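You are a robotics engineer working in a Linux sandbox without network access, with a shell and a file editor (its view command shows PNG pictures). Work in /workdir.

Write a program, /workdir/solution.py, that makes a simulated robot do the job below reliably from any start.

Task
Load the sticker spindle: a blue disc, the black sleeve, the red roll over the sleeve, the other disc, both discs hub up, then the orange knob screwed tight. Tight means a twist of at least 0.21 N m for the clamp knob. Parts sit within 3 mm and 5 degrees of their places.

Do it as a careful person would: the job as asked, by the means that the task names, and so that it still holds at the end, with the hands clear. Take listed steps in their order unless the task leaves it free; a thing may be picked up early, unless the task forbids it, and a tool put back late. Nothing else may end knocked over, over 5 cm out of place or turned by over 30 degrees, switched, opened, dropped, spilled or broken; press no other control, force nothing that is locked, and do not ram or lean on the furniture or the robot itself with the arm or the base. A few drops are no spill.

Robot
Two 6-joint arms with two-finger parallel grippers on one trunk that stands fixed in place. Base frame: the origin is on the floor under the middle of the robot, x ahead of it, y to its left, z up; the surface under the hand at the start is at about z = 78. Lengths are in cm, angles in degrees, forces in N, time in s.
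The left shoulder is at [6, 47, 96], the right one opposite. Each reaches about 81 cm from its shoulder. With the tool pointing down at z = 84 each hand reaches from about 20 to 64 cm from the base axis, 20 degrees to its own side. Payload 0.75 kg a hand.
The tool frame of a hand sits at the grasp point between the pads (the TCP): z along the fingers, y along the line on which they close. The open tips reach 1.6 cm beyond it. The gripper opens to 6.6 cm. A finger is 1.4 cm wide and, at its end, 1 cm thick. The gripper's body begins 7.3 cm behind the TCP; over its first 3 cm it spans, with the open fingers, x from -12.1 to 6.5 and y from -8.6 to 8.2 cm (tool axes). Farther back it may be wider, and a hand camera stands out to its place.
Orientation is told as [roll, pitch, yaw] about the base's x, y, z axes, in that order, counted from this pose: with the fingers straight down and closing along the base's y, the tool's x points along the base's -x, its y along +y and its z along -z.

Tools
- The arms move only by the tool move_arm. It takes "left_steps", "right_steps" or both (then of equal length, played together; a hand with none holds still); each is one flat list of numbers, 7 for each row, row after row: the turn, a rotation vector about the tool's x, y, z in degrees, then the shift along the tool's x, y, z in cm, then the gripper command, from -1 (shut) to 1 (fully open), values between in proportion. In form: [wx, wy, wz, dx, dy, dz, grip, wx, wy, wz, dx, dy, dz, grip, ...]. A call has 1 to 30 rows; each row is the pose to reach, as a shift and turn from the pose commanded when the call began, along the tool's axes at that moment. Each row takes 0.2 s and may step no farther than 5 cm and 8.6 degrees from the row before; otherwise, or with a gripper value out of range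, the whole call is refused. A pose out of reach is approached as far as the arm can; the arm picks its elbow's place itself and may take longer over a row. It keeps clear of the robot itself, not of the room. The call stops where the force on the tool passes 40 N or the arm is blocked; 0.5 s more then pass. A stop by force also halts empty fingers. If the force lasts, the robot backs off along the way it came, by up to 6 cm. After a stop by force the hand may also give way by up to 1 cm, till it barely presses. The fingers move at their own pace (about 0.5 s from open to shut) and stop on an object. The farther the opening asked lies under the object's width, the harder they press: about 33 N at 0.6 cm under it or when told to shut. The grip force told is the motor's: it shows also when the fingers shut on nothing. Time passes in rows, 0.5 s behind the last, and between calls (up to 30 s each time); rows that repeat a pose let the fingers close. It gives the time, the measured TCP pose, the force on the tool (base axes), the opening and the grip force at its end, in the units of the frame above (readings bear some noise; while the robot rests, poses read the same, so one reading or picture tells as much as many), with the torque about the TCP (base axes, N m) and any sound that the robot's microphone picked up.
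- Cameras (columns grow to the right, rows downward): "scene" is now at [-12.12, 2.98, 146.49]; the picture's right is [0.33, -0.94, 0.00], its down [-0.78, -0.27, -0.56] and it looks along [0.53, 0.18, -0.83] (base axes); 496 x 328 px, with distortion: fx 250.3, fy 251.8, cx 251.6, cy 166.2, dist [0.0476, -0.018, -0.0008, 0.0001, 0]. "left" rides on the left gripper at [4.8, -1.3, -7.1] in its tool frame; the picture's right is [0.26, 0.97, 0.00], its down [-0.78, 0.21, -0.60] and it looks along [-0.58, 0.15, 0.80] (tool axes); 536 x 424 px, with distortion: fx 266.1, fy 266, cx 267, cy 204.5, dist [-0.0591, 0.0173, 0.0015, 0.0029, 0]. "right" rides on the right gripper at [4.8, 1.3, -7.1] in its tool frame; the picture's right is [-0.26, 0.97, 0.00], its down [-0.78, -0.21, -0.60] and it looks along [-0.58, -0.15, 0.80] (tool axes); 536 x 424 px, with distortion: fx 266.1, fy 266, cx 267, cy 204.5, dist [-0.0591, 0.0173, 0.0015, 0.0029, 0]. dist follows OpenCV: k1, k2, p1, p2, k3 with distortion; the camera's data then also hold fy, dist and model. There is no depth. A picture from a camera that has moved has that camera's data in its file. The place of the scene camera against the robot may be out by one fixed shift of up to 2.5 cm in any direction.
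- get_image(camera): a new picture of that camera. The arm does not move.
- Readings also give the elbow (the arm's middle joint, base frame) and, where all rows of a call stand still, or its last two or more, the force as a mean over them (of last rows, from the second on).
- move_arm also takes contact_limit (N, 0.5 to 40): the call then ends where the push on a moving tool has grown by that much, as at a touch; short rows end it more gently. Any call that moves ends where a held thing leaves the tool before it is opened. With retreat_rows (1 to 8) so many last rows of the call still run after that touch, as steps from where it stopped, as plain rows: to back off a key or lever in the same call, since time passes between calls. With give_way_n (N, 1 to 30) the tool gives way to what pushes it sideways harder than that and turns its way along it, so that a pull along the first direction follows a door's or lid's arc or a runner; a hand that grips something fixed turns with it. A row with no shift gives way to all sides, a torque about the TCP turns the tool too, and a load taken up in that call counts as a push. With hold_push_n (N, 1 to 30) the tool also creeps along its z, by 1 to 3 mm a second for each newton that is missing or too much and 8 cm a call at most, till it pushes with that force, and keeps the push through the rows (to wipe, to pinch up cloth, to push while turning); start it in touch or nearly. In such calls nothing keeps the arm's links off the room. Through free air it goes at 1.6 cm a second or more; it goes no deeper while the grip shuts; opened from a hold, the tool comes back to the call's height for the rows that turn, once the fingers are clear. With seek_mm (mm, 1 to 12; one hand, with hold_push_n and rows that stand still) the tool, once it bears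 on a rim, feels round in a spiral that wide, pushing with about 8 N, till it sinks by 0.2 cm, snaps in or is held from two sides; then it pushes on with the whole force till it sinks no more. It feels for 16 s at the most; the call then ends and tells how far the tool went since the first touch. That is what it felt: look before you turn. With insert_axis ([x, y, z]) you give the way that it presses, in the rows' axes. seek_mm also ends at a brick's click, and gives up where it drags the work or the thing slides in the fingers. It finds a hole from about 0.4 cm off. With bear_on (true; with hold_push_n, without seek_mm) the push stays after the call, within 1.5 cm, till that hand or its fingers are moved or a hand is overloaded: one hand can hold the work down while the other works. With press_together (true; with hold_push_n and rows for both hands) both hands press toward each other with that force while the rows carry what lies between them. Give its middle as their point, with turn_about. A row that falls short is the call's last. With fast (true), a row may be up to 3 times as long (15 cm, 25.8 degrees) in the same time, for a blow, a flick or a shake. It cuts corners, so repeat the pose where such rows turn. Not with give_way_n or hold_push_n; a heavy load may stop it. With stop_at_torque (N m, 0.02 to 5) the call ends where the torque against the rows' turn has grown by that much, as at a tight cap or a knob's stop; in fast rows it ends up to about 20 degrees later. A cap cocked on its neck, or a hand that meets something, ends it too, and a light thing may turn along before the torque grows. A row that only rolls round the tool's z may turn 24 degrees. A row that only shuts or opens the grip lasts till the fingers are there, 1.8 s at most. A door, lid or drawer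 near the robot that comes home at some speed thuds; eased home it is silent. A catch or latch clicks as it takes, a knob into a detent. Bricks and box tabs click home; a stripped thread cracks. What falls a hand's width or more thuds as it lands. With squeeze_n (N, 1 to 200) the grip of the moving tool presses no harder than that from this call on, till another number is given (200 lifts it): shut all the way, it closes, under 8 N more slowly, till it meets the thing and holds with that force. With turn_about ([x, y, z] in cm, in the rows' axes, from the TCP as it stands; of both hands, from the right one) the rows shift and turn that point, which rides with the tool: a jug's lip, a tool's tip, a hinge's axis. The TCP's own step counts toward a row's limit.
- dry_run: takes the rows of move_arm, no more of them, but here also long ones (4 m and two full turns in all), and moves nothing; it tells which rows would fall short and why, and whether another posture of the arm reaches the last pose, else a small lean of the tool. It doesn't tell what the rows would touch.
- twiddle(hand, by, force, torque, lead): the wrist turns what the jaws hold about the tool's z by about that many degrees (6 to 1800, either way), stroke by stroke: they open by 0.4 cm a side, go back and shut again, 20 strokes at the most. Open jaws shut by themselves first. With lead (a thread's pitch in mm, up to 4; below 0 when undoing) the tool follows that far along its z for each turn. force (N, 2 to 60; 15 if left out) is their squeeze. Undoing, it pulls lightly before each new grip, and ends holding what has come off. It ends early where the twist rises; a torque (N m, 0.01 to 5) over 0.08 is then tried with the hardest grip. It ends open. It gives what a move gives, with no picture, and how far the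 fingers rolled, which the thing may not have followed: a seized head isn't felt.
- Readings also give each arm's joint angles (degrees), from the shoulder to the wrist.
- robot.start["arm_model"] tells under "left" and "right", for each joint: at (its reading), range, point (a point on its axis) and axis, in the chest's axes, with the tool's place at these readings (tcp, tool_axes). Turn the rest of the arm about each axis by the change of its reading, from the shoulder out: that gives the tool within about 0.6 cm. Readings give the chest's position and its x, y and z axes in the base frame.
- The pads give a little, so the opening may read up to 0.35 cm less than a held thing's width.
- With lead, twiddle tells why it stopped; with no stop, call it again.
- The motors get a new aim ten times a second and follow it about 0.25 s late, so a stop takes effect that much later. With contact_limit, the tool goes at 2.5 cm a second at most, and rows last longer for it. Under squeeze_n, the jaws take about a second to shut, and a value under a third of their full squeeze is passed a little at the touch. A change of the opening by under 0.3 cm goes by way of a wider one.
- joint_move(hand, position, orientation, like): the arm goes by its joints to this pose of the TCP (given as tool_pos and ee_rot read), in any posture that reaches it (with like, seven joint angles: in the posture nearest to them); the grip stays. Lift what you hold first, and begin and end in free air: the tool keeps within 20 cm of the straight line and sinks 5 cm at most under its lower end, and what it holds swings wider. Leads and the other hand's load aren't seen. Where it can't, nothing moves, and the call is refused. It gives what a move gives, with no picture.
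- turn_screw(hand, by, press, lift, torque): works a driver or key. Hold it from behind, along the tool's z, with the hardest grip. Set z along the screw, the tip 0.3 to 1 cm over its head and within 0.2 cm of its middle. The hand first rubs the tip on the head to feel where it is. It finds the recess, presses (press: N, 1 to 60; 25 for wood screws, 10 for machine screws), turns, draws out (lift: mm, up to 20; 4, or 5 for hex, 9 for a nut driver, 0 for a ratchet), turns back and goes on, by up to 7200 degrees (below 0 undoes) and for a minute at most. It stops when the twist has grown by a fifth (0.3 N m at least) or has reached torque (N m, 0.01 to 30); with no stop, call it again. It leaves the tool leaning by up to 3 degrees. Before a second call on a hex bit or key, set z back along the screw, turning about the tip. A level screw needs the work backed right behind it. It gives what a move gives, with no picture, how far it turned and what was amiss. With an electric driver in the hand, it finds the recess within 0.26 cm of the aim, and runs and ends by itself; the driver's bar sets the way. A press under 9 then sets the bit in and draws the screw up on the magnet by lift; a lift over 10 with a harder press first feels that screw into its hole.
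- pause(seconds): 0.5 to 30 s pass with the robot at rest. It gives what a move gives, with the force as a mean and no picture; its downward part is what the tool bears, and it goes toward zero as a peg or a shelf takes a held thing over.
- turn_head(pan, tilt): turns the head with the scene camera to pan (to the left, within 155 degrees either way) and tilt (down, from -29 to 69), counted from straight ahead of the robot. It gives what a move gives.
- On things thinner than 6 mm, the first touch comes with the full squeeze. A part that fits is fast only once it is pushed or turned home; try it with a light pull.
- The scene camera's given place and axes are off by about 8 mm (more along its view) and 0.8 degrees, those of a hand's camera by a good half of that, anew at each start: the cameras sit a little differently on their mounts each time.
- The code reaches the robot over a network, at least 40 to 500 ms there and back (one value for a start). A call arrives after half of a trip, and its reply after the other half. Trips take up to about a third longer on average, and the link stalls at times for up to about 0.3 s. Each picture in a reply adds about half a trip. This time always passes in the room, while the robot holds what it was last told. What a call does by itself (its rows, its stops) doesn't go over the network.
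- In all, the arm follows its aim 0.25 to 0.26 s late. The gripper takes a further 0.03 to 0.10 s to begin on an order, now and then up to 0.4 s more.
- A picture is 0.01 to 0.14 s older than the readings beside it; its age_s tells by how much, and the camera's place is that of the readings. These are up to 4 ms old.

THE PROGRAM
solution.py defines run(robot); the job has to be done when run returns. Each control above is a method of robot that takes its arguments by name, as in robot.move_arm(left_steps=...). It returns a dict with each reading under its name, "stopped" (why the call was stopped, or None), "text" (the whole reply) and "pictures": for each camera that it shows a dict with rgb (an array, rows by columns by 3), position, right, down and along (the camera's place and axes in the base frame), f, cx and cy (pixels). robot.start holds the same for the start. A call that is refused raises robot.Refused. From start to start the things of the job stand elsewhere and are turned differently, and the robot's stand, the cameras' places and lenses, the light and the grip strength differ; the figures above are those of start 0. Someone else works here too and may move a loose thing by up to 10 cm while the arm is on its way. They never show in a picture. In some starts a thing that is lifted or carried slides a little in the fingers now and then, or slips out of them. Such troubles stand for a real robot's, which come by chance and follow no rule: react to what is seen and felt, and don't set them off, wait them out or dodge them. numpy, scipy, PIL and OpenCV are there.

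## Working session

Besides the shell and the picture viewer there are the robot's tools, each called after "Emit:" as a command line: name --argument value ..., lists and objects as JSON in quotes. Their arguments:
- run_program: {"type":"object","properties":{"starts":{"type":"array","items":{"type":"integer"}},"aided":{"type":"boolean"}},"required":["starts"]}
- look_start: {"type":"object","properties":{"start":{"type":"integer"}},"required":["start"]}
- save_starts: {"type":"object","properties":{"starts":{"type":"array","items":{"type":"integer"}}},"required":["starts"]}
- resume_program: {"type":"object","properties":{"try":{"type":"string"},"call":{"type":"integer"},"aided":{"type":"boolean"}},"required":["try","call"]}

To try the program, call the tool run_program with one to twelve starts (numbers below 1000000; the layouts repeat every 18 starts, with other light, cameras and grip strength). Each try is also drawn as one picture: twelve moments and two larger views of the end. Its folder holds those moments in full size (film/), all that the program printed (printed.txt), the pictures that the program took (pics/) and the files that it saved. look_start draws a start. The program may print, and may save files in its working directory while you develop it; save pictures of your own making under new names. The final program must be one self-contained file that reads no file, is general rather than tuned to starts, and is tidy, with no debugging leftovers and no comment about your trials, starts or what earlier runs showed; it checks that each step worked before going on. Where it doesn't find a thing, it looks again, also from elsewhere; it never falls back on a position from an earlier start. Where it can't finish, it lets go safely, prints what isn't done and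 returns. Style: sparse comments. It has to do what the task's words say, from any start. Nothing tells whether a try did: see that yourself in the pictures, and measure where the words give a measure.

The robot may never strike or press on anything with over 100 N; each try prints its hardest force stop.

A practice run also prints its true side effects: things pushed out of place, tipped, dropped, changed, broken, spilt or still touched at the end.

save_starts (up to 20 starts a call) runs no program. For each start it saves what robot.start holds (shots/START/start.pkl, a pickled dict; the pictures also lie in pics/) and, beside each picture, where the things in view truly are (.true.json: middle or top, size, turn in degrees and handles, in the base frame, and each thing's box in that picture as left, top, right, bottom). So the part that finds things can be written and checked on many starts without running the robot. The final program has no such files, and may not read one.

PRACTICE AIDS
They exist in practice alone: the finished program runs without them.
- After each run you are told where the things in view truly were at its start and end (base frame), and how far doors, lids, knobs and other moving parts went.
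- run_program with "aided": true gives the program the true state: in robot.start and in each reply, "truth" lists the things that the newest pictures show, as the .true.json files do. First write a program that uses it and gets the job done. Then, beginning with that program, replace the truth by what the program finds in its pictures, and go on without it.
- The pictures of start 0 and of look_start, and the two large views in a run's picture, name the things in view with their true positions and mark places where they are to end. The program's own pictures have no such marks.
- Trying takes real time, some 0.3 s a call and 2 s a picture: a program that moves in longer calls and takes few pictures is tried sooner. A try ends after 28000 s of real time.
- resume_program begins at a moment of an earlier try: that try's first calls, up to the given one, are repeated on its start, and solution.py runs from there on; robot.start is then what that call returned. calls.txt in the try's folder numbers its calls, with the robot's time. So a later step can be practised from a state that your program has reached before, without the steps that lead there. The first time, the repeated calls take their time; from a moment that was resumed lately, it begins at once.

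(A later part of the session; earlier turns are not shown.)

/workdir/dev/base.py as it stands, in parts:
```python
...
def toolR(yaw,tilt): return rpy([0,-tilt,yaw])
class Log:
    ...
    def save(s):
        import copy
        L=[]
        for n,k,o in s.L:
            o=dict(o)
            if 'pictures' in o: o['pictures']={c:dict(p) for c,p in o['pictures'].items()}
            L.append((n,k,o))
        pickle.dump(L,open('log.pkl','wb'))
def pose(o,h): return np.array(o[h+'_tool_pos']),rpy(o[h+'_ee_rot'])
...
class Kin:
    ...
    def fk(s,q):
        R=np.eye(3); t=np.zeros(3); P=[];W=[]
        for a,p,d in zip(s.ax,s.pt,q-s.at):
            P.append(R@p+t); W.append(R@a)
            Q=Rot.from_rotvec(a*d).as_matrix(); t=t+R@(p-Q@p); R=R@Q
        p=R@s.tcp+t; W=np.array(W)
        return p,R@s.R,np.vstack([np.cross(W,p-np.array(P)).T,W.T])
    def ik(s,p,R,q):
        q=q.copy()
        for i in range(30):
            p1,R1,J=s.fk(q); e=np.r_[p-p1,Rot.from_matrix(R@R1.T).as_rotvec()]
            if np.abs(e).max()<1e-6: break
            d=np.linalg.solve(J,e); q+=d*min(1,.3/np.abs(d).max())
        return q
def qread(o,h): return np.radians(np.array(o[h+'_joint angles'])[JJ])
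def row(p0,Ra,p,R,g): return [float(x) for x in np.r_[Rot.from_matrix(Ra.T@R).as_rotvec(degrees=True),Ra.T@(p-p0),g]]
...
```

```bash
cd /workdir; cat > dev/vis0.py <<'E'
import numpy as np, cv2, pickle, json
from scipy.spatial.transform import Rotation as Rot
np.set_printoptions(precision=2,suppress=True,linewidth=200)
class Cam:
    def __init__(s,p):
        s.rgb=p['rgb']; s.p=np.array(p['position'],float)
        s.R=Rot.from_matrix(np.array([p['right'],p['down'],p['along']],float).T).as_matrix()
        s.K=np.array([[p['f'],0,p['cx']],[0,p.get('fy',p['f']),p['cy']],[0,0,1.]]); s.d=np.array(p.get('dist',[0]*5),float)
    def pc(s,X):
        x=X[...,0]/X[...,2]; y=X[...,1]/X[...,2]; r2=x*x+y*y; k1,k2,p1,p2,k3=s.d
        a=1+r2*(k1+r2*(k2+r2*k3))
        return np.stack([s.K[0,0]*(x*a+2*p1*x*y+p2*(r2+2*x*x))+s.K[0,2],s.K[1,1]*(y*a+p1*(r2+2*y*y)+2*p2*x*y)+s.K[1,2]],-1)
    def proj(s,X): return s.pc((np.asarray(X,float)-s.p)@s.R)
    def rayc(s,uv):
        n=cv2.undistortPoints(np.array(uv,float).reshape(-1,1,2),s.K,s.d).reshape(-1,2); return np.c_[n,np.ones(len(n))]
    def hit(s,uv,z):
        d=s.rayc(uv)@s.R.T; return s.p+d*((z-s.p[2])/d[:,2])[:,None]
def pics(run):
    L=pickle.load(open(f'/workdir/runs/{run}/log.pkl','rb')); out=[]; last=None
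    for n,k,o in L:
        if 'left_tool_pos' in o: last=o
        for c,p in o.get('pictures',{}).items(): out.append((c,p,last,o))
    return out
E
python3 - <<'E'
import sys; sys.path.insert(0,'/workdir/dev')
from vis0 import *
P=pics('003_start0'); c=Cam(P[-1][1]); k=2.2388
print(c.hit(np.array([[713,105],[652,110],[777,105],[570,90],[872,60],[575,180]])/k,79.2))
print(c.hit(np.array([[521,409]])/k,82.4), c.hit(np.array([[547,569]])/k,84.6))
c=Cam(P[1][1]); print(P[1][0]); 
print(c.hit(np.array([[825,422],[632,453],[1006,371]])/4+[200,0],79.2),c.hit(np.array([[464,715]])/4+[200,0],82.4),c.hit(np.array([[182,395]])/4+[200,0],83.6),c.hit(np.array([[826,40],[1288,166]])/4+[200,0],79.8))
for s in range(18):
    d=pickle.load(open(f'/workdir/shots/{s}/start.pkl','rb'))
    print(s,[(round(p['f']),p['cx'],p['cy'],p['dist'][:2],p['rgb'].shape[:2]) for p in d['pictures'].values()], d['arm_model']['left']['point'][1])
E
```

```text
[[42.82  3.   79.2 ]
 [41.95  1.43 79.2 ]
 [43.83  4.55 79.2 ]
 [40.12 -0.27 79.2 ]
 [44.09  7.18 79.2 ]
 [42.47 -1.89 79.2 ]]
[[47.97 -8.54 82.4 ]] [[ 57.28 -14.55  84.6 ]]
right
[[41.72  4.47 79.2 ]
 [41.3  -1.18 79.2 ]
 [41.43  9.58 79.2 ]] [[47.17 -7.6  82.4 ]] [[ 35.35 -13.11  83.6 ]] [[31.92  3.98 79.8 ]
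 [37.52 15.68 79.8 ]]
0 [(250, 251.6, 166.2, array([ 0.05, -0.02]), (328, 496)), (266, 267.0, 204.5, array([-0.06,  0.02]), (424, 536)), (266, 267.0, 204.5, array([-0.06,  0.02]), (424, 536))] [6.0, 47.0, 0.0]
1 [(190, 251.6, 166.2, array([ 0.05, -0.02]), (328, 496)), (266, 267.0, 204.5, array([-0.06,  0.02]), (424, 536)), (266, 267.0, 204.5, array([-0.06,  0.02]), (424, 536))] [6.0, 47.0, 0.0]
2 [(256, 251.6, 166.2, array([ 0.05, -0.02]), (328, 496)), (266, 267.0, 204.5, array([-0.06,  0.02]), (424, 536)), (266, 267.0, 204.5, array([-0.06,  0.02]), (424, 536))] [6.0, 47.0, 0.0]
3 [(207, 251.6, 166.2, array([ 0.05, -0.02]), (328, 496)), (266, 267.0, 204.5, array([-0.06,  0.02]), (424, 536)), (266, 267.0, 204.5, array([-0.06,  0.02]), (424, 536))] [6.0, 47.0, 0.0]
4 [(205, 251.6, 166.2, array([ 0.05, -0.02]), (328, 496)), (266, 267.0, 204.5, array([-0.06,  0.02]), (424, 536)), (266, 267.0, 204.5, array([-0.06,  0.02]), (424, 536))] [6.0, 47.0, 0.0]
5 [(208, 251.6, 166.2, array([ 0.05, -0.02]), (328, 496)), (266, 267.0, 204.5, array([-0.06,  0.02]), (424, 536)), (266, 267.0, 204.5, array([-0.06,  0.02]), (424, 536))] [6.0, 47.0, 0.0]
6 [(194, 251.6, 166.2, array([ 0.05, -0.02]), (328, 496)), (266, 267.0, 204.5, array([-0.06,  0.02]), (424, 536)), (266, 267.0, 204.5, array([-0.06,  0.02]), (424, 536))] [6.0, 47.0, 0.0]
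7 [(226, 251.6, 166.2, array([ 0.05, -0.02]), (328, 496)), (266, 267.0, 204.5, array([-0.06,  0.02]), (424, 536)), (266, 267.0, 204.5, array([-0.06,  0.02]), (424, 536))] [6.0, 47.0, 0.0]
8 [(225, 251.6, 166.2, array([ 0.05, -0.02]), (328, 496)), (266, 267.0, 204.5, array([-0.06,  0.02]), (424, 536)), (266, 267.0, 204.5, array([-0.06,  0.02]), (424, 536))] [6.0, 47.0, 0.0]
9 [(216, 251.6, 166.2, array([ 0.05, -0.02]), (328, 496)), (266, 267.0, 204.5, array([-0.06,  0.02]), (424, 536)), (266, 267.0, 204.5, array([-0.06,  0.02]), (424, 536))] [6.0, 47.0, 0.0]
10 [(257, 251.6, 166.2, array([ 0.05, -0.02]), (328, 496)), (266, 267.0, 204.5, array([-0.06,  0.02]), (424, 536)), (266, 267.0, 204.5, array([-0.06,  0.02]), (424, 536))] [6.0, 47.0, 0.0]
11 [(248, 251.6, 166.2, array([ 0.05, -0.02]), (328, 496)), (266, 267.0, 204.5, array([-0.06,  0.02]), (424, 536)), (266, 267.0, 204.5, array([-0.06,  0.02]), (424, 536))] [6.0, 47.0, 0.0]
12 [(230, 251.6, 166.2, array([ 0.05, -0.02]), (328, 496)), (266, 267.0, 204.5, array([-0.06,  0.02]), (424, 536)), (266, 267.0, 204.5, array([-0.06,  0.02]), (424, 536))] [6.0, 47.0, 0.0]
13 [(255, 251.6, 166.2, array([ 0.05, -0.02]), (328, 496)), (266, 267.0, 204.5, array([-0.06,  0.02]), (424, 536)), (266, 267.0, 204.5, array([-0.06,  0.02]), (424, 536))] [6.0, 47.0, 0.0]
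14 [(201, 251.6, 166.2, array([ 0.05, -0.02]), (328, 496)), (266, 267.0, 204.5, array([-0.06,  0.02]), (424, 536)), (266, 267.0, 204.5, array([-0.06,  0.02]), (424, 536))] [6.0, 47.0, 0.0]
15 [(202, 251.6, 166.2, array([ 0.05, -0.02]), (328, 496)), (266, 267.0, 204.5, array([-0.06,  0.02]), (424, 536)), (266, 267.0, 204.5, array([-0.06,  0.02]), (424, 536))] [6.0, 47.0, 0.0]
16 [(207, 251.6, 166.2, array([ 0.05, -0.02]), (328, 496)), (266, 267.0, 204.5, array([-0.06,  0.02]), (424, 536)), (266, 267.0, 204.5, array([-0.06,  0.02]), (424, 536))] [6.0, 47.0, 0.0]
17 [(197, 251.6, 166.2, array([ 0.05, -0.02]), (328, 496)), (266, 267.0, 204.5, array([-0.06,  0.02]), (424, 536)), (266, 267.0, 204.5, array([-0.06,  0.02]), (424, 536))] [6.0, 47.0, 0.0]
```

```bash
cd /workdir; cat >> dev/base.py <<'E'
np.set_printoptions(precision=2,suppress=True,linewidth=200)
BAND=np.radians([.15,1.05,.45,.2,.25,.2])
class Arm:
    def __init__(s,r,h):
        s.r=r; s.h=h; s.K=Kin(r.start,h); s.g=1.; s.read(r.start); s.qc=s.q.copy(); s.u=np.zeros(6)
    def read(s,o):
        s.p,s.R=pose(o,s.h); s.q=s.K.ik(s.p,s.R,qread(o,s.h)); s.o=o
    def play(s,qs,**k):
        """qs: wanted joint path; commands lead it by the friction band"""
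        p0,Ra,_=s.K.fk(s.qc); rows=[]; u=s.u.copy(); q=s.q.copy(); qc=s.qc.copy(); q_start=s.q.copy()
        for qn in qs:
            d=qn-q; un=np.where(np.abs(d)>2e-4,np.sign(d)*BAND,u)
            d=np.where(np.abs(d)>2e-4,d,0); qc=qc+d+un-u; u=un; q=q+d
            p,R,_=s.K.fk(qc); rows+=row(p0,Ra,p,R,s.g)
        o=s.r.move_arm(**{s.h+'_steps':rows},**k); s.read(o)
        s.u=np.clip(u+(q-s.q),-BAND,BAND); s.qc=qc
        return o
    def go(s,p,R,step=2.,hold=1,**k):
        p=np.array(p,float); w=Rot.from_matrix(R@s.R.T).as_rotvec()
        n=int(min(28,max(1,np.ceil(np.linalg.norm(p-s.p)/step),np.ceil(np.linalg.norm(w)/.09)))); qs=[]; q=s.q
        for i in range(1,n+1):
            q=s.K.ik(s.p+(p-s.p)*i/n,Rot.from_rotvec(w*i/n).as_matrix()@s.R,q); qs.append(q)
        s.play(qs+[q]*hold,**k)
        print('  go',s.h,p,'err',s.p-p,np.degrees(Rot.from_matrix(s.R@R.T).as_rotvec()),'dq',np.degrees(s.q-q),'u',np.degrees(s.u),s.o['stopped'])
    def grip(s,g):
        s.g=g; s.read(s.r.move_arm(**{s.h+'_steps':[0,0,0,0,0,0,g]*3}))
E
cat > dev/e3.py <<'E'
def run(robot):
    r=Log(robot)
    try:
        L=Arm(r,'left'); Rr=Arm(r,'right')
        def view(A,p,yaw,tilt,n=1):
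            for i in range(n): A.go(p,toolR(yaw,tilt))
            r.get_image(camera=A.h)
        view(Rr,[24,-24,104],40,0)
        view(L,[40,5,94],-50,0,4)
        for d in ([.1,0,0],[.1,.2,0],[-.1,0,0],[0,0,-.5],[0,0,-1]):
            print(d); view(L,np.add([40,5,94],d),-50,0,2)
        view(L,[41,3,92],-50,10,3)
        view(L,[41,3,93],-10,10)
        view(L,[41,3,93],-90,10)
        view(L,[40,5,92],-50,30)
        view(L,[38,13,90],-50,0)
        view(L,[38,13,84],-50,0)
        view(L,[38,13,84],-50,20)
        view(L,[33,3,92],-55,0)
        view(L,[32.7,2.1,84],-55,0)
        view(L,[32.7,2.1,94],-55,0)
        view(L,[30,20,100],-45,0)
        for g in (0,-.3,-1,1):
            L.grip(g); r.get_image(camera='left')
        view(L,[24,24,104],-40,0)
        view(Rr,[36,-14.3,96],45,0)
        view(Rr,[36,-14.3,89],45,0)
        view(Rr,[46,-9,94],45,0)
        view(Rr,[47,-9,87],45,0)
        view(Rr,[40,-3,94],50,10)
        view(Rr,[38,-3,92],50,30)
    finally: r.save()
E
cat dev/base.py dev/e3.py > solution.py
```

```text
(no output)
```

Emit:
run_program --starts '[0]' --aided true

```text
start 0: the program ran to its end; ended at 78 s after 68 calls; force stops 0; side effects: none; picture: runs/005_start0/film.png
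truly, at the start (base frame, cm): guide disc middle [40.4, 24.9, 78.9], turned -178.0 degrees; core sleeve middle [47.8, -9.0, 80.2], turned 129.0 degrees; sticker roll middle [36.0, -14.3, 80.8], turned 6.0 degrees; guide disc middle [38.1, 13.0, 78.9], turned -90.0 degrees; clamp knob middle [32.7, 2.1, 78.9], turned 161.0 degrees; parcel scale tare button middle [57.6, -15.0, 84.4], slid to -0.0 (shut 0.0, open 0.2); parcel scale middle [69.5, -9.0, 97.0], turned -90.0 degrees; rubber stamp middle [66.0, -36.0, 90.9], turned -80.0 degrees
truly, at the end (base frame, cm): guide disc middle [40.4, 24.9, 78.9], turned -178.0 degrees; core sleeve middle [47.8, -9.0, 80.2], turned 129.0 degrees; sticker roll middle [36.0, -14.3, 80.8], turned 6.0 degrees; guide disc middle [38.1, 13.0, 78.9], turned -90.0 degrees; clamp knob middle [32.7, 2.1, 78.9], turned 161.0 degrees; parcel scale tare button middle [57.6, -15.0, 84.4], slid to -0.0 (shut 0.0, open 0.2); parcel scale middle [69.5, -9.0, 97.0], turned -90.0 degrees; rubber stamp middle [66.0, -36.0, 90.9], turned -80.0 degrees
truly, parts that move: parcel scale tare button slides from 0 (shut) to 2 (open) mm: -0 at the start, -0 to -0 on the way, -0 at the end
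 0.2 ] None
  go left [41.  3. 93.] err [-0.05  0.05  0.07] [ 0.1 -0.  -0.1] dq [ 0.02 -0.13  0.08 -0.06  0.13 -0.06] u [-0.15  1.05 -0.45  0.2   0.12 -0.14] None
  go left [40.  5. 92.] err [-0.04  0.18 -0.18] [ 0.04  0.26 -0.2 ] dq [-0.22 -0.07  0.42  0.62 -0.16 -0.78] u [ 0.15 -0.98  0.03 -0.2  -0.09  0.2 ] None
  go left [38. 13. 90.] err [-0.05  0.03  0.  ] [ 0.32 -0.38  0.1 ] dq [ 0.23 -0.12  0.2  -0.53 -0.1   0.52] u [-0.15  1.05 -0.45  0.2   0.25 -0.2 ] None
  go left [38. 13. 84.] err [ 0.08  0.07 -0.06] [ 0.26 -0.31  0.1 ] dq [ 0.04  0.05  0.04 -0.46 -0.11  0.37] u [-0.15  1.    0.41  0.2  -0.14 -0.2 ] None
  go left [38. 13. 84.] err [-0.04  0.08  0.03] [-0.11  0.28  0.3 ] dq [-0.12 -0.12  0.11  0.37  0.14 -0.05] u [-0.03 -0.93  0.34 -0.17 -0.25 -0.15] None
  go left [33.  3. 92.] err [ 0.05  0.21 -0.12] [ 0.06 -0.08  0.1 ] dq [-0.13 -0.29  0.75 -0.1  -0.45 -0.01] u [ 0.15  1.05 -0.45  0.2   0.25  0.2 ] None
  go left [32.7  2.1 84. ] err [ 0.1  -0.17  0.05] [0.08 0.06 0.1 ] dq [-0.    0.44 -0.92  0.01  0.58  0.1 ] u [ 0.15  0.61  0.45  0.19 -0.25  0.1 ] None
  go left [32.7  2.1 94. ] err [-0.06 -0.02 -0.81] [ 0.66  0.46 -0.1 ] dq [ 0.05  0.87  0.03  0.06 -0.1  -0.06] u [ 0.1  -1.05 -0.45  0.14  0.25 -0.14] None
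  go left [ 30.  20. 100.] err [-0.08  0.22  0.54] [-0.57 -0.56 -0.3 ] dq [-0.11 -1.1   0.3  -0.04  0.01 -0.41] u [-0.04  0.05  0.15 -0.15  0.24  0.2 ] None
  go left [ 24.  24. 104.] err [-0.15  0.03  0.44] [-1.37 -0.54 -0.11] dq [-0.09 -1.21  0.34  0.42 -0.54 -0.24] u [ 0.15  0.16  0.11 -0.2   0.25  0.2 ] None
  go right [ 36.  -14.3  96. ] err [-0.09  0.01 -0.31] [-0.14  0.42 -0.2 ] dq [-0.    0.29  0.16  0.22 -0.07  0.15] u [-0.15  0.76 -0.45 -0.02  0.25 -0.2 ] None
  go right [ 36.  -14.3  89. ] err [ 0.09 -0.02 -0.25] [-0.07  0.21  0.2 ] dq [-0.15  0.4  -0.12  0.12 -0.08 -0.4 ] u [ 0.    0.65  0.45 -0.2  -0.17  0.2 ] None
  go right [46. -9. 94.] err [-0.01 -0.14 -0.34] [-0.21  0.35  0.3 ] dq [-0.13  0.11  0.45  0.09 -0.16 -0.43] u [-0.02  0.94 -0.45 -0.2   0.25  0.2 ] None
  go right [47. -9. 87.] err [ 0.15  0.04 -0.08] [-0.28  0.28  0.2 ] dq [-0.07  0.85 -1.45 -0.02  1.   -0.27] u [-0.08  0.2   0.45 -0.18 -0.25  0.07] None
  go right [40. -3. 94.] err [-0.1  -0.13 -1.16] [-0.79  0.15  0.33] dq [ 0.12  0.53  1.22 -0.34 -1.04 -0.17] u [ 0.03 -1.05 -0.45  0.14  0.25  0.2 ] None
  go right [38. -3. 92.] err [-0.13 -0.33 -0.31] [-0.56 -0.21  0.2 ] dq [ 0.04 -0.22  0.9  -0.63 -0.33  0.14] u [ 0.11 -0.83 -0.45  0.2   0.08  0.06] None
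```

```bash
cd /workdir; head -26 runs/005_start0/printed.txt | cut -c5-170; cat > dev/sheet.py <<'E'
import sys,glob,cv2,numpy as np
run=sys.argv[1]; fs=sorted(glob.glob(f'/workdir/runs/{run}/pics/*.png'))
a,b=int(sys.argv[2]),int(sys.argv[3]); st=int(sys.argv[4]) if len(sys.argv)>4 else 1
fs=fs[a:b:st]; ims=[]
for f in fs:
    im=cv2.resize(cv2.imread(f),(402,318),interpolation=cv2.INTER_AREA); cv2.putText(im,f.split('/')[-1][:-4],(4,310),0,.6,(0,255,255),2); ims.append(im)
while len(ims)%4: ims.append(ims[0]*0)
cv2.imwrite('/workdir/dev/z.png',np.vstack([np.hstack(ims[i:i+4]) for i in range(0,len(ims),4)]))
E
python3 dev/sheet.py 005_start0 9 31
```

```text
 right [ 24. -24. 104.] err [-0.03 -0.02  0.19] [ 0.46 -0.4  -0.1 ] dq [ 0.04 -0.49  0.12 -0.03 -0.23  0.14] u [-0.15 -0.56  0.33  0.2  -0.02 -0.2 ] None
 left [40.  5. 94.] err [ 0.01  0.11 -0.49] [ 0.45  0.24 -0.  ] dq [-0.05  0.33  0.34 -0.09 -0.17 -0.04] u [ 0.15  0.72 -0.45  0.2   0.25 -0.16] None
 left [40.  5. 94.] err [-0.06 -0.04 -0.24] [0.05 0.56 0.  ] dq [-0.07  0.4  -0.27  0.41  0.26 -0.08] u [ 0.15 -1.05 -0.18 -0.2  -0.01  0.2 ] None
 left [40.  5. 94.] err [-0.06  0.   -0.18] [ 0.37  0.18 -0.  ] dq [ 0.08  0.32 -0.23 -0.09  0.31  0.09] u [ 0.07 -1.05  0.45 -0.11 -0.25  0.11] None
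 left [40.  5. 94.] err [-0.05 -0.02 -0.16] [ 0.29  0.12 -0.  ] dq [ 0.09  0.28 -0.19 -0.09  0.22  0.09] u [-0.15 -1.05  0.45  0.2  -0.25 -0.2 ] None
, 0, 0]
 left [40.1  5.  94. ] err [ 0.13 -0.18  0.18] [-0.73 -0.22 -0.  ] dq [-0.09 -0.08 -0.19  0.29 -0.43 -0.1 ] u [-0.06 -0.97 -0.26 -0.09  0.18 -0.1 ] None
 left [40.1  5.  94. ] err [ 0.12 -0.07  0.17] [-0.24 -0.33  0.  ] dq [-0.01 -0.04 -0.25 -0.11 -0.11 -0.01] u [ 0.15  1.05  0.45 -0.09  0.25  0.2 ] None
, 0.2, 0]
 left [40.1  5.2 94. ] err [ 0.03  0.11 -0.23] [0.01 0.14 0.  ] dq [-0.14 -0.07  0.56  0.1  -0.39 -0.14] u [-0.01 -0.98 -0.11  0.1   0.14 -0.06] None
 left [40.1  5.2 94. ] err [ 0.01  0.06 -0.01] [0.01 0.14 0.  ] dq [-0.09 -0.02  0.05  0.1   0.07 -0.09] u [ 0.15  1.05 -0.45 -0.2   0.18  0.2 ] None
1, 0, 0]
 left [39.9  5.  94. ] err [ 0.02 -0.08  0.19] [-0.08 -0.06 -0.  ] dq [ 0.04  0.1  -0.54 -0.    0.34  0.04] u [ 0.11  0.95  0.09 -0.2  -0.16  0.16] None
 left [39.9  5.  94. ] err [ 0.02 -0.07  0.04] [-0.08 -0.06 -0.  ] dq [ 0.03  0.09 -0.24 -0.    0.05  0.03] u [-0.15 -1.05  0.45 -0.2  -0.25 -0.2 ] None
0, -0.5]
 left [40.   5.  93.5] err [ 0.02 -0.05 -0.02] [ 0.13 -0.15 -0.1 ] dq [ 0.09  0.15 -0.24 -0.2   0.09 -0.  ] u [-0.15  0.9   0.45  0.   -0.25 -0.2 ] None
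 left [40.   5.  93.5] err [ 0.06  0.06 -0.22] [ 0.15  0.13 -0.1 ] dq [-0.09  0.21  0.05  0.   -0.06 -0.19] u [-0.06 -1.05  0.4   0.2  -0.19 -0.01] None
0, -1]
 left [40.  5. 93.] err [ 0.06  0.09 -0.17] [ 0.08  0.06 -0.1 ] dq [-0.11  0.04  0.26  0.   -0.19 -0.21] u [ 0.15 -1.05  0.19  0.2  -0.06  0.2 ] None
 left [40.  5. 93.] err [-0.1   0.    0.09] [0.09 0.21 0.4 ] dq [ 0.04  0.   -0.17  0.11  0.37  0.44] u [ 0.11 -1.05 -0.28  0.09 -0.12 -0.2 ] None
 left [41.  3. 92.] err [-0.16  0.01  0.03] [0.15 0.13 0.1 ] dq [ 0.13 -0.11  0.11 -0.04  0.2   0.24] u [ 0.02 -0.94  0.34 -0.16 -0.25 -0.04] None
 left [41.  3. 92.] err [-0.03 -0.11  0.12] [-0.45 -0.25  0.08] dq [ 0.07 -0.29  0.34  0.06 -0.55  0.15] u [-0.15  1.05 -0.45  0.14  0.25 -0.2 ] None
 left [41.  3. 92.] err [ 0.   -0.14  0.18] [-0.52 -0.31  0.08] dq [ 0.07 -0.29  0.23  0.05 -0.55  0.15] u [-0.15  1.05 -0.45 -0.2   0.25 -0.2 ] None
 left [41.  3. 93.] err [-0.01  0.07  0.03] [ 0.31  0.05 -0.05] dq [ 0.02  0.07 -0.2  -0.13  0.4  -0.07] u [ 0.13  0.98 -0.25 -0.07 -0.15  0.2 ] None
 left [41.  3. 93.] err [-0.05  0.05  0.07] [ 0.1 -0.  -0.1] dq [ 0.02 -0.13  0.08 -0.06  0.13 -0.06] u [-0.15  1.05 -0.45  0.2   0.12 -0.14] None
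 left [40.  5. 92.] err [-0.04  0.18 -0.18] [ 0.04  0.26 -0.2 ] dq [-0.22 -0.07  0.42  0.62 -0.16 -0.78] u [ 0.15 -0.98  0.03 -0.2  -0.09  0.2 ] None
```

View /workdir/dev/z.png

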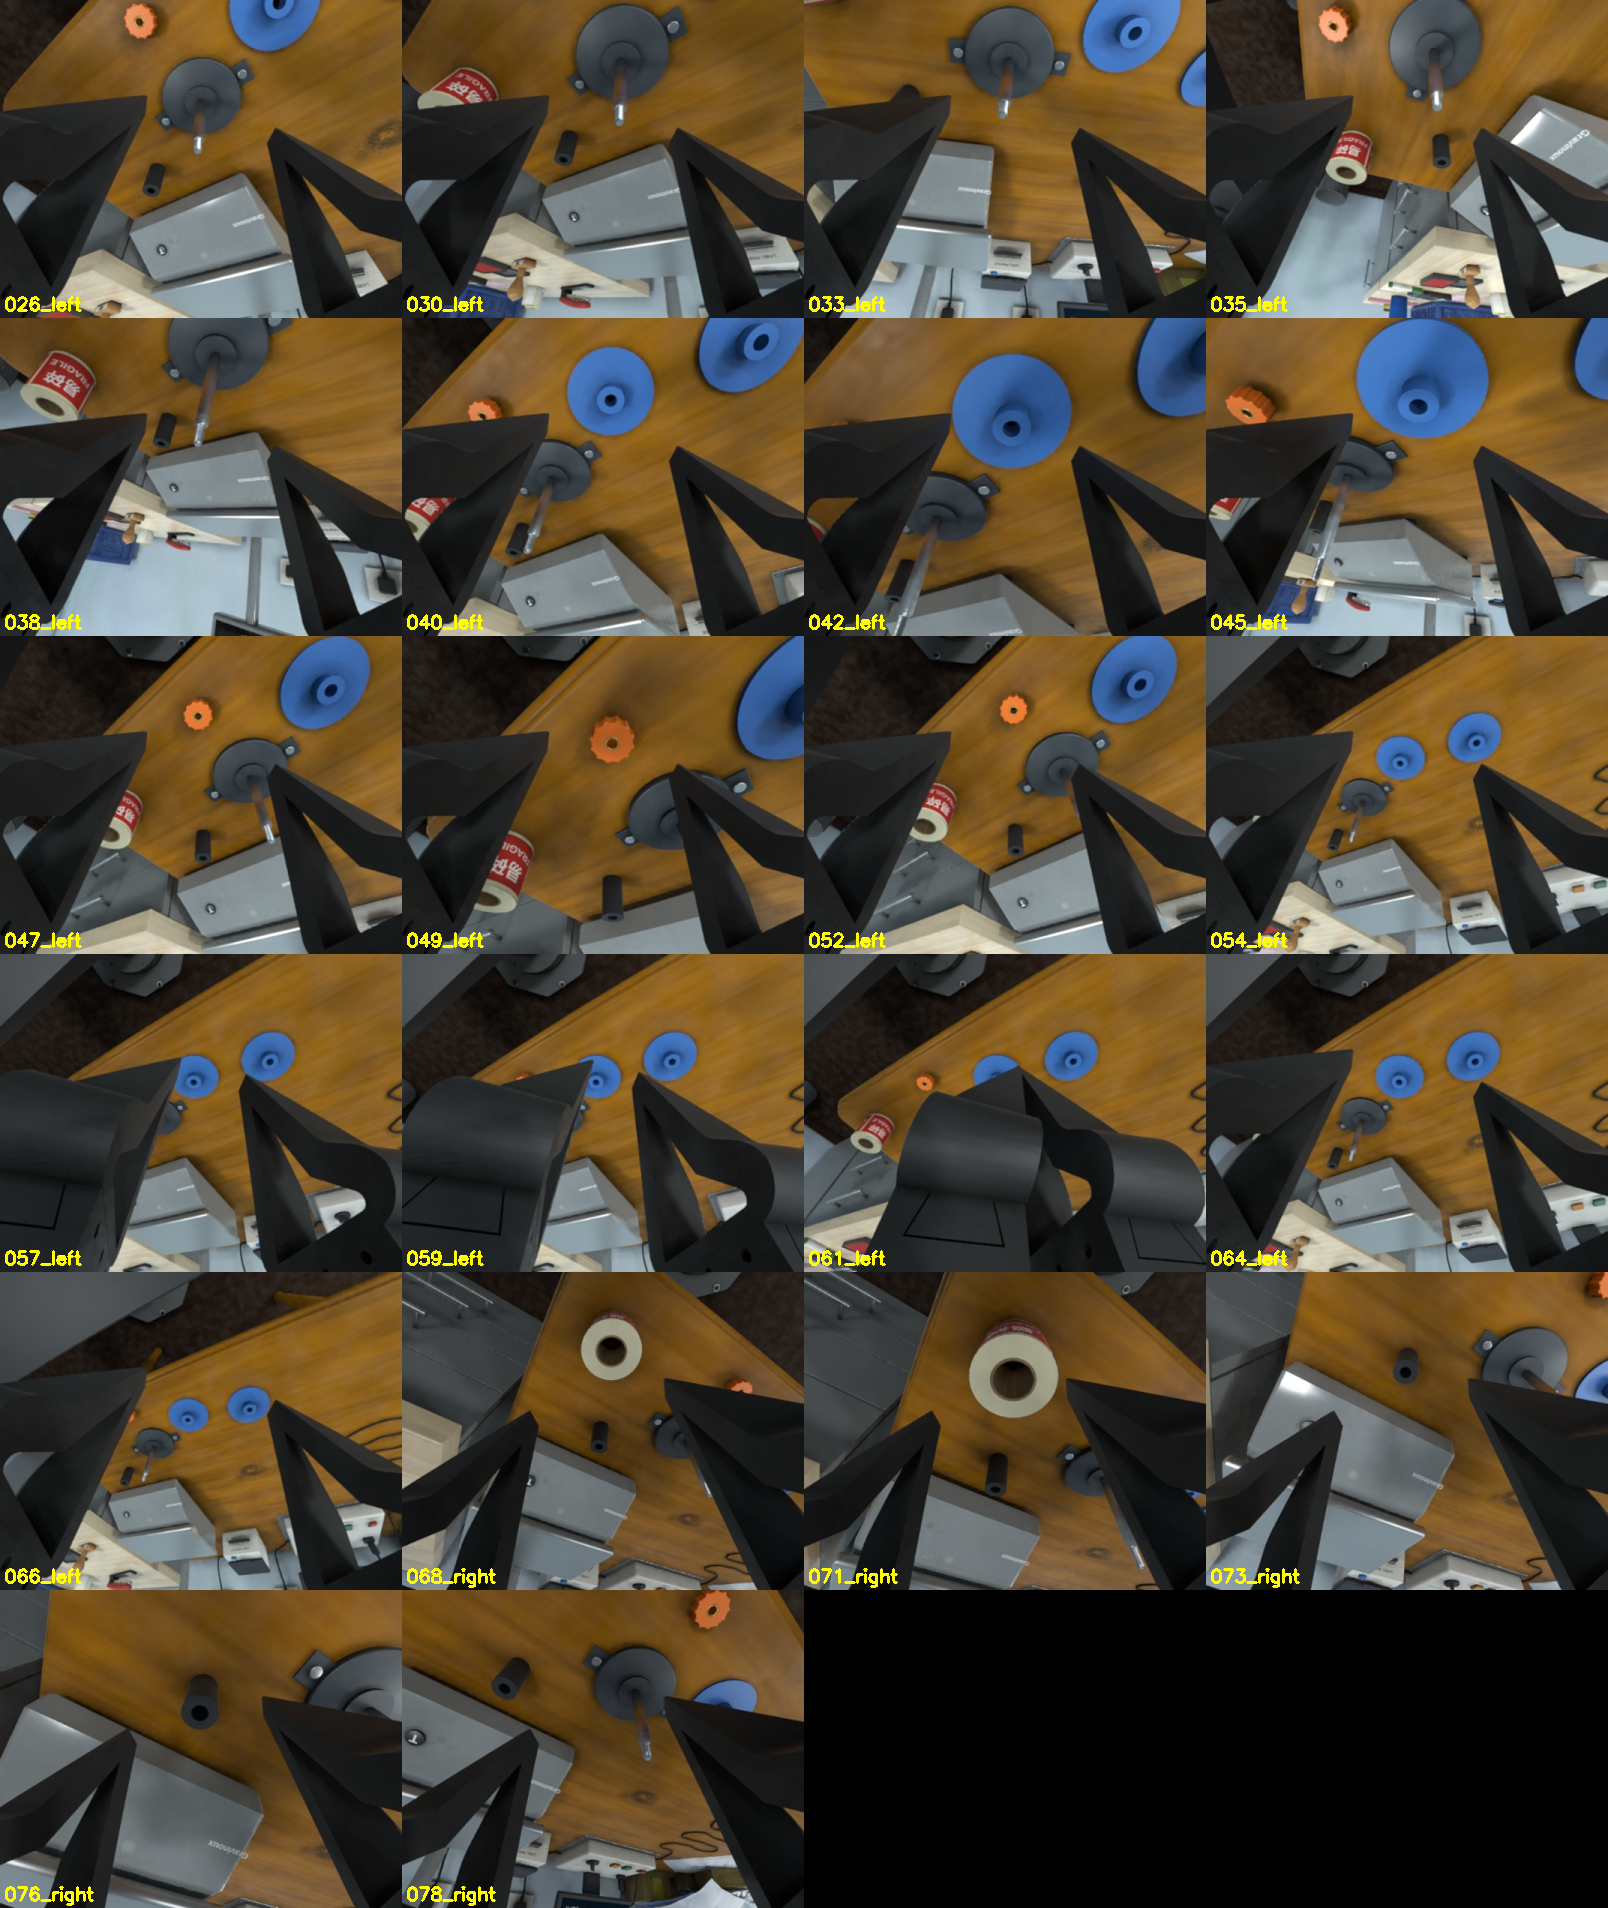

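```bash
cd /workdir; python3 - <<'E'
import cv2,numpy as np
def cr(f,x,y,w=120,k=4):
    im=cv2.imread(f'runs/005_start0/pics/{f}.png'); im=cv2.copyMakeBorder(im,100,100,100,100,cv2.BORDER_CONSTANT)[y+100-w//2:y+100+w//2,x+100-w//2:x+100+w//2]
    return cv2.resize(im,(480,480),interpolation=cv2.INTER_CUBIC)
a=[cr('030_left',290,140,70),cr('038_left',268,140,70),cr('035_left',310,120,70),cr('049_left',280,138,80),cr('045_left',60,115,90),cr('076_right',265,140,100)]
cv2.imwrite('dev/z.png',np.vstack([np.hstack(a[:3]),np.hstack(a[3:])]))
E
```

```text
(no output)
```

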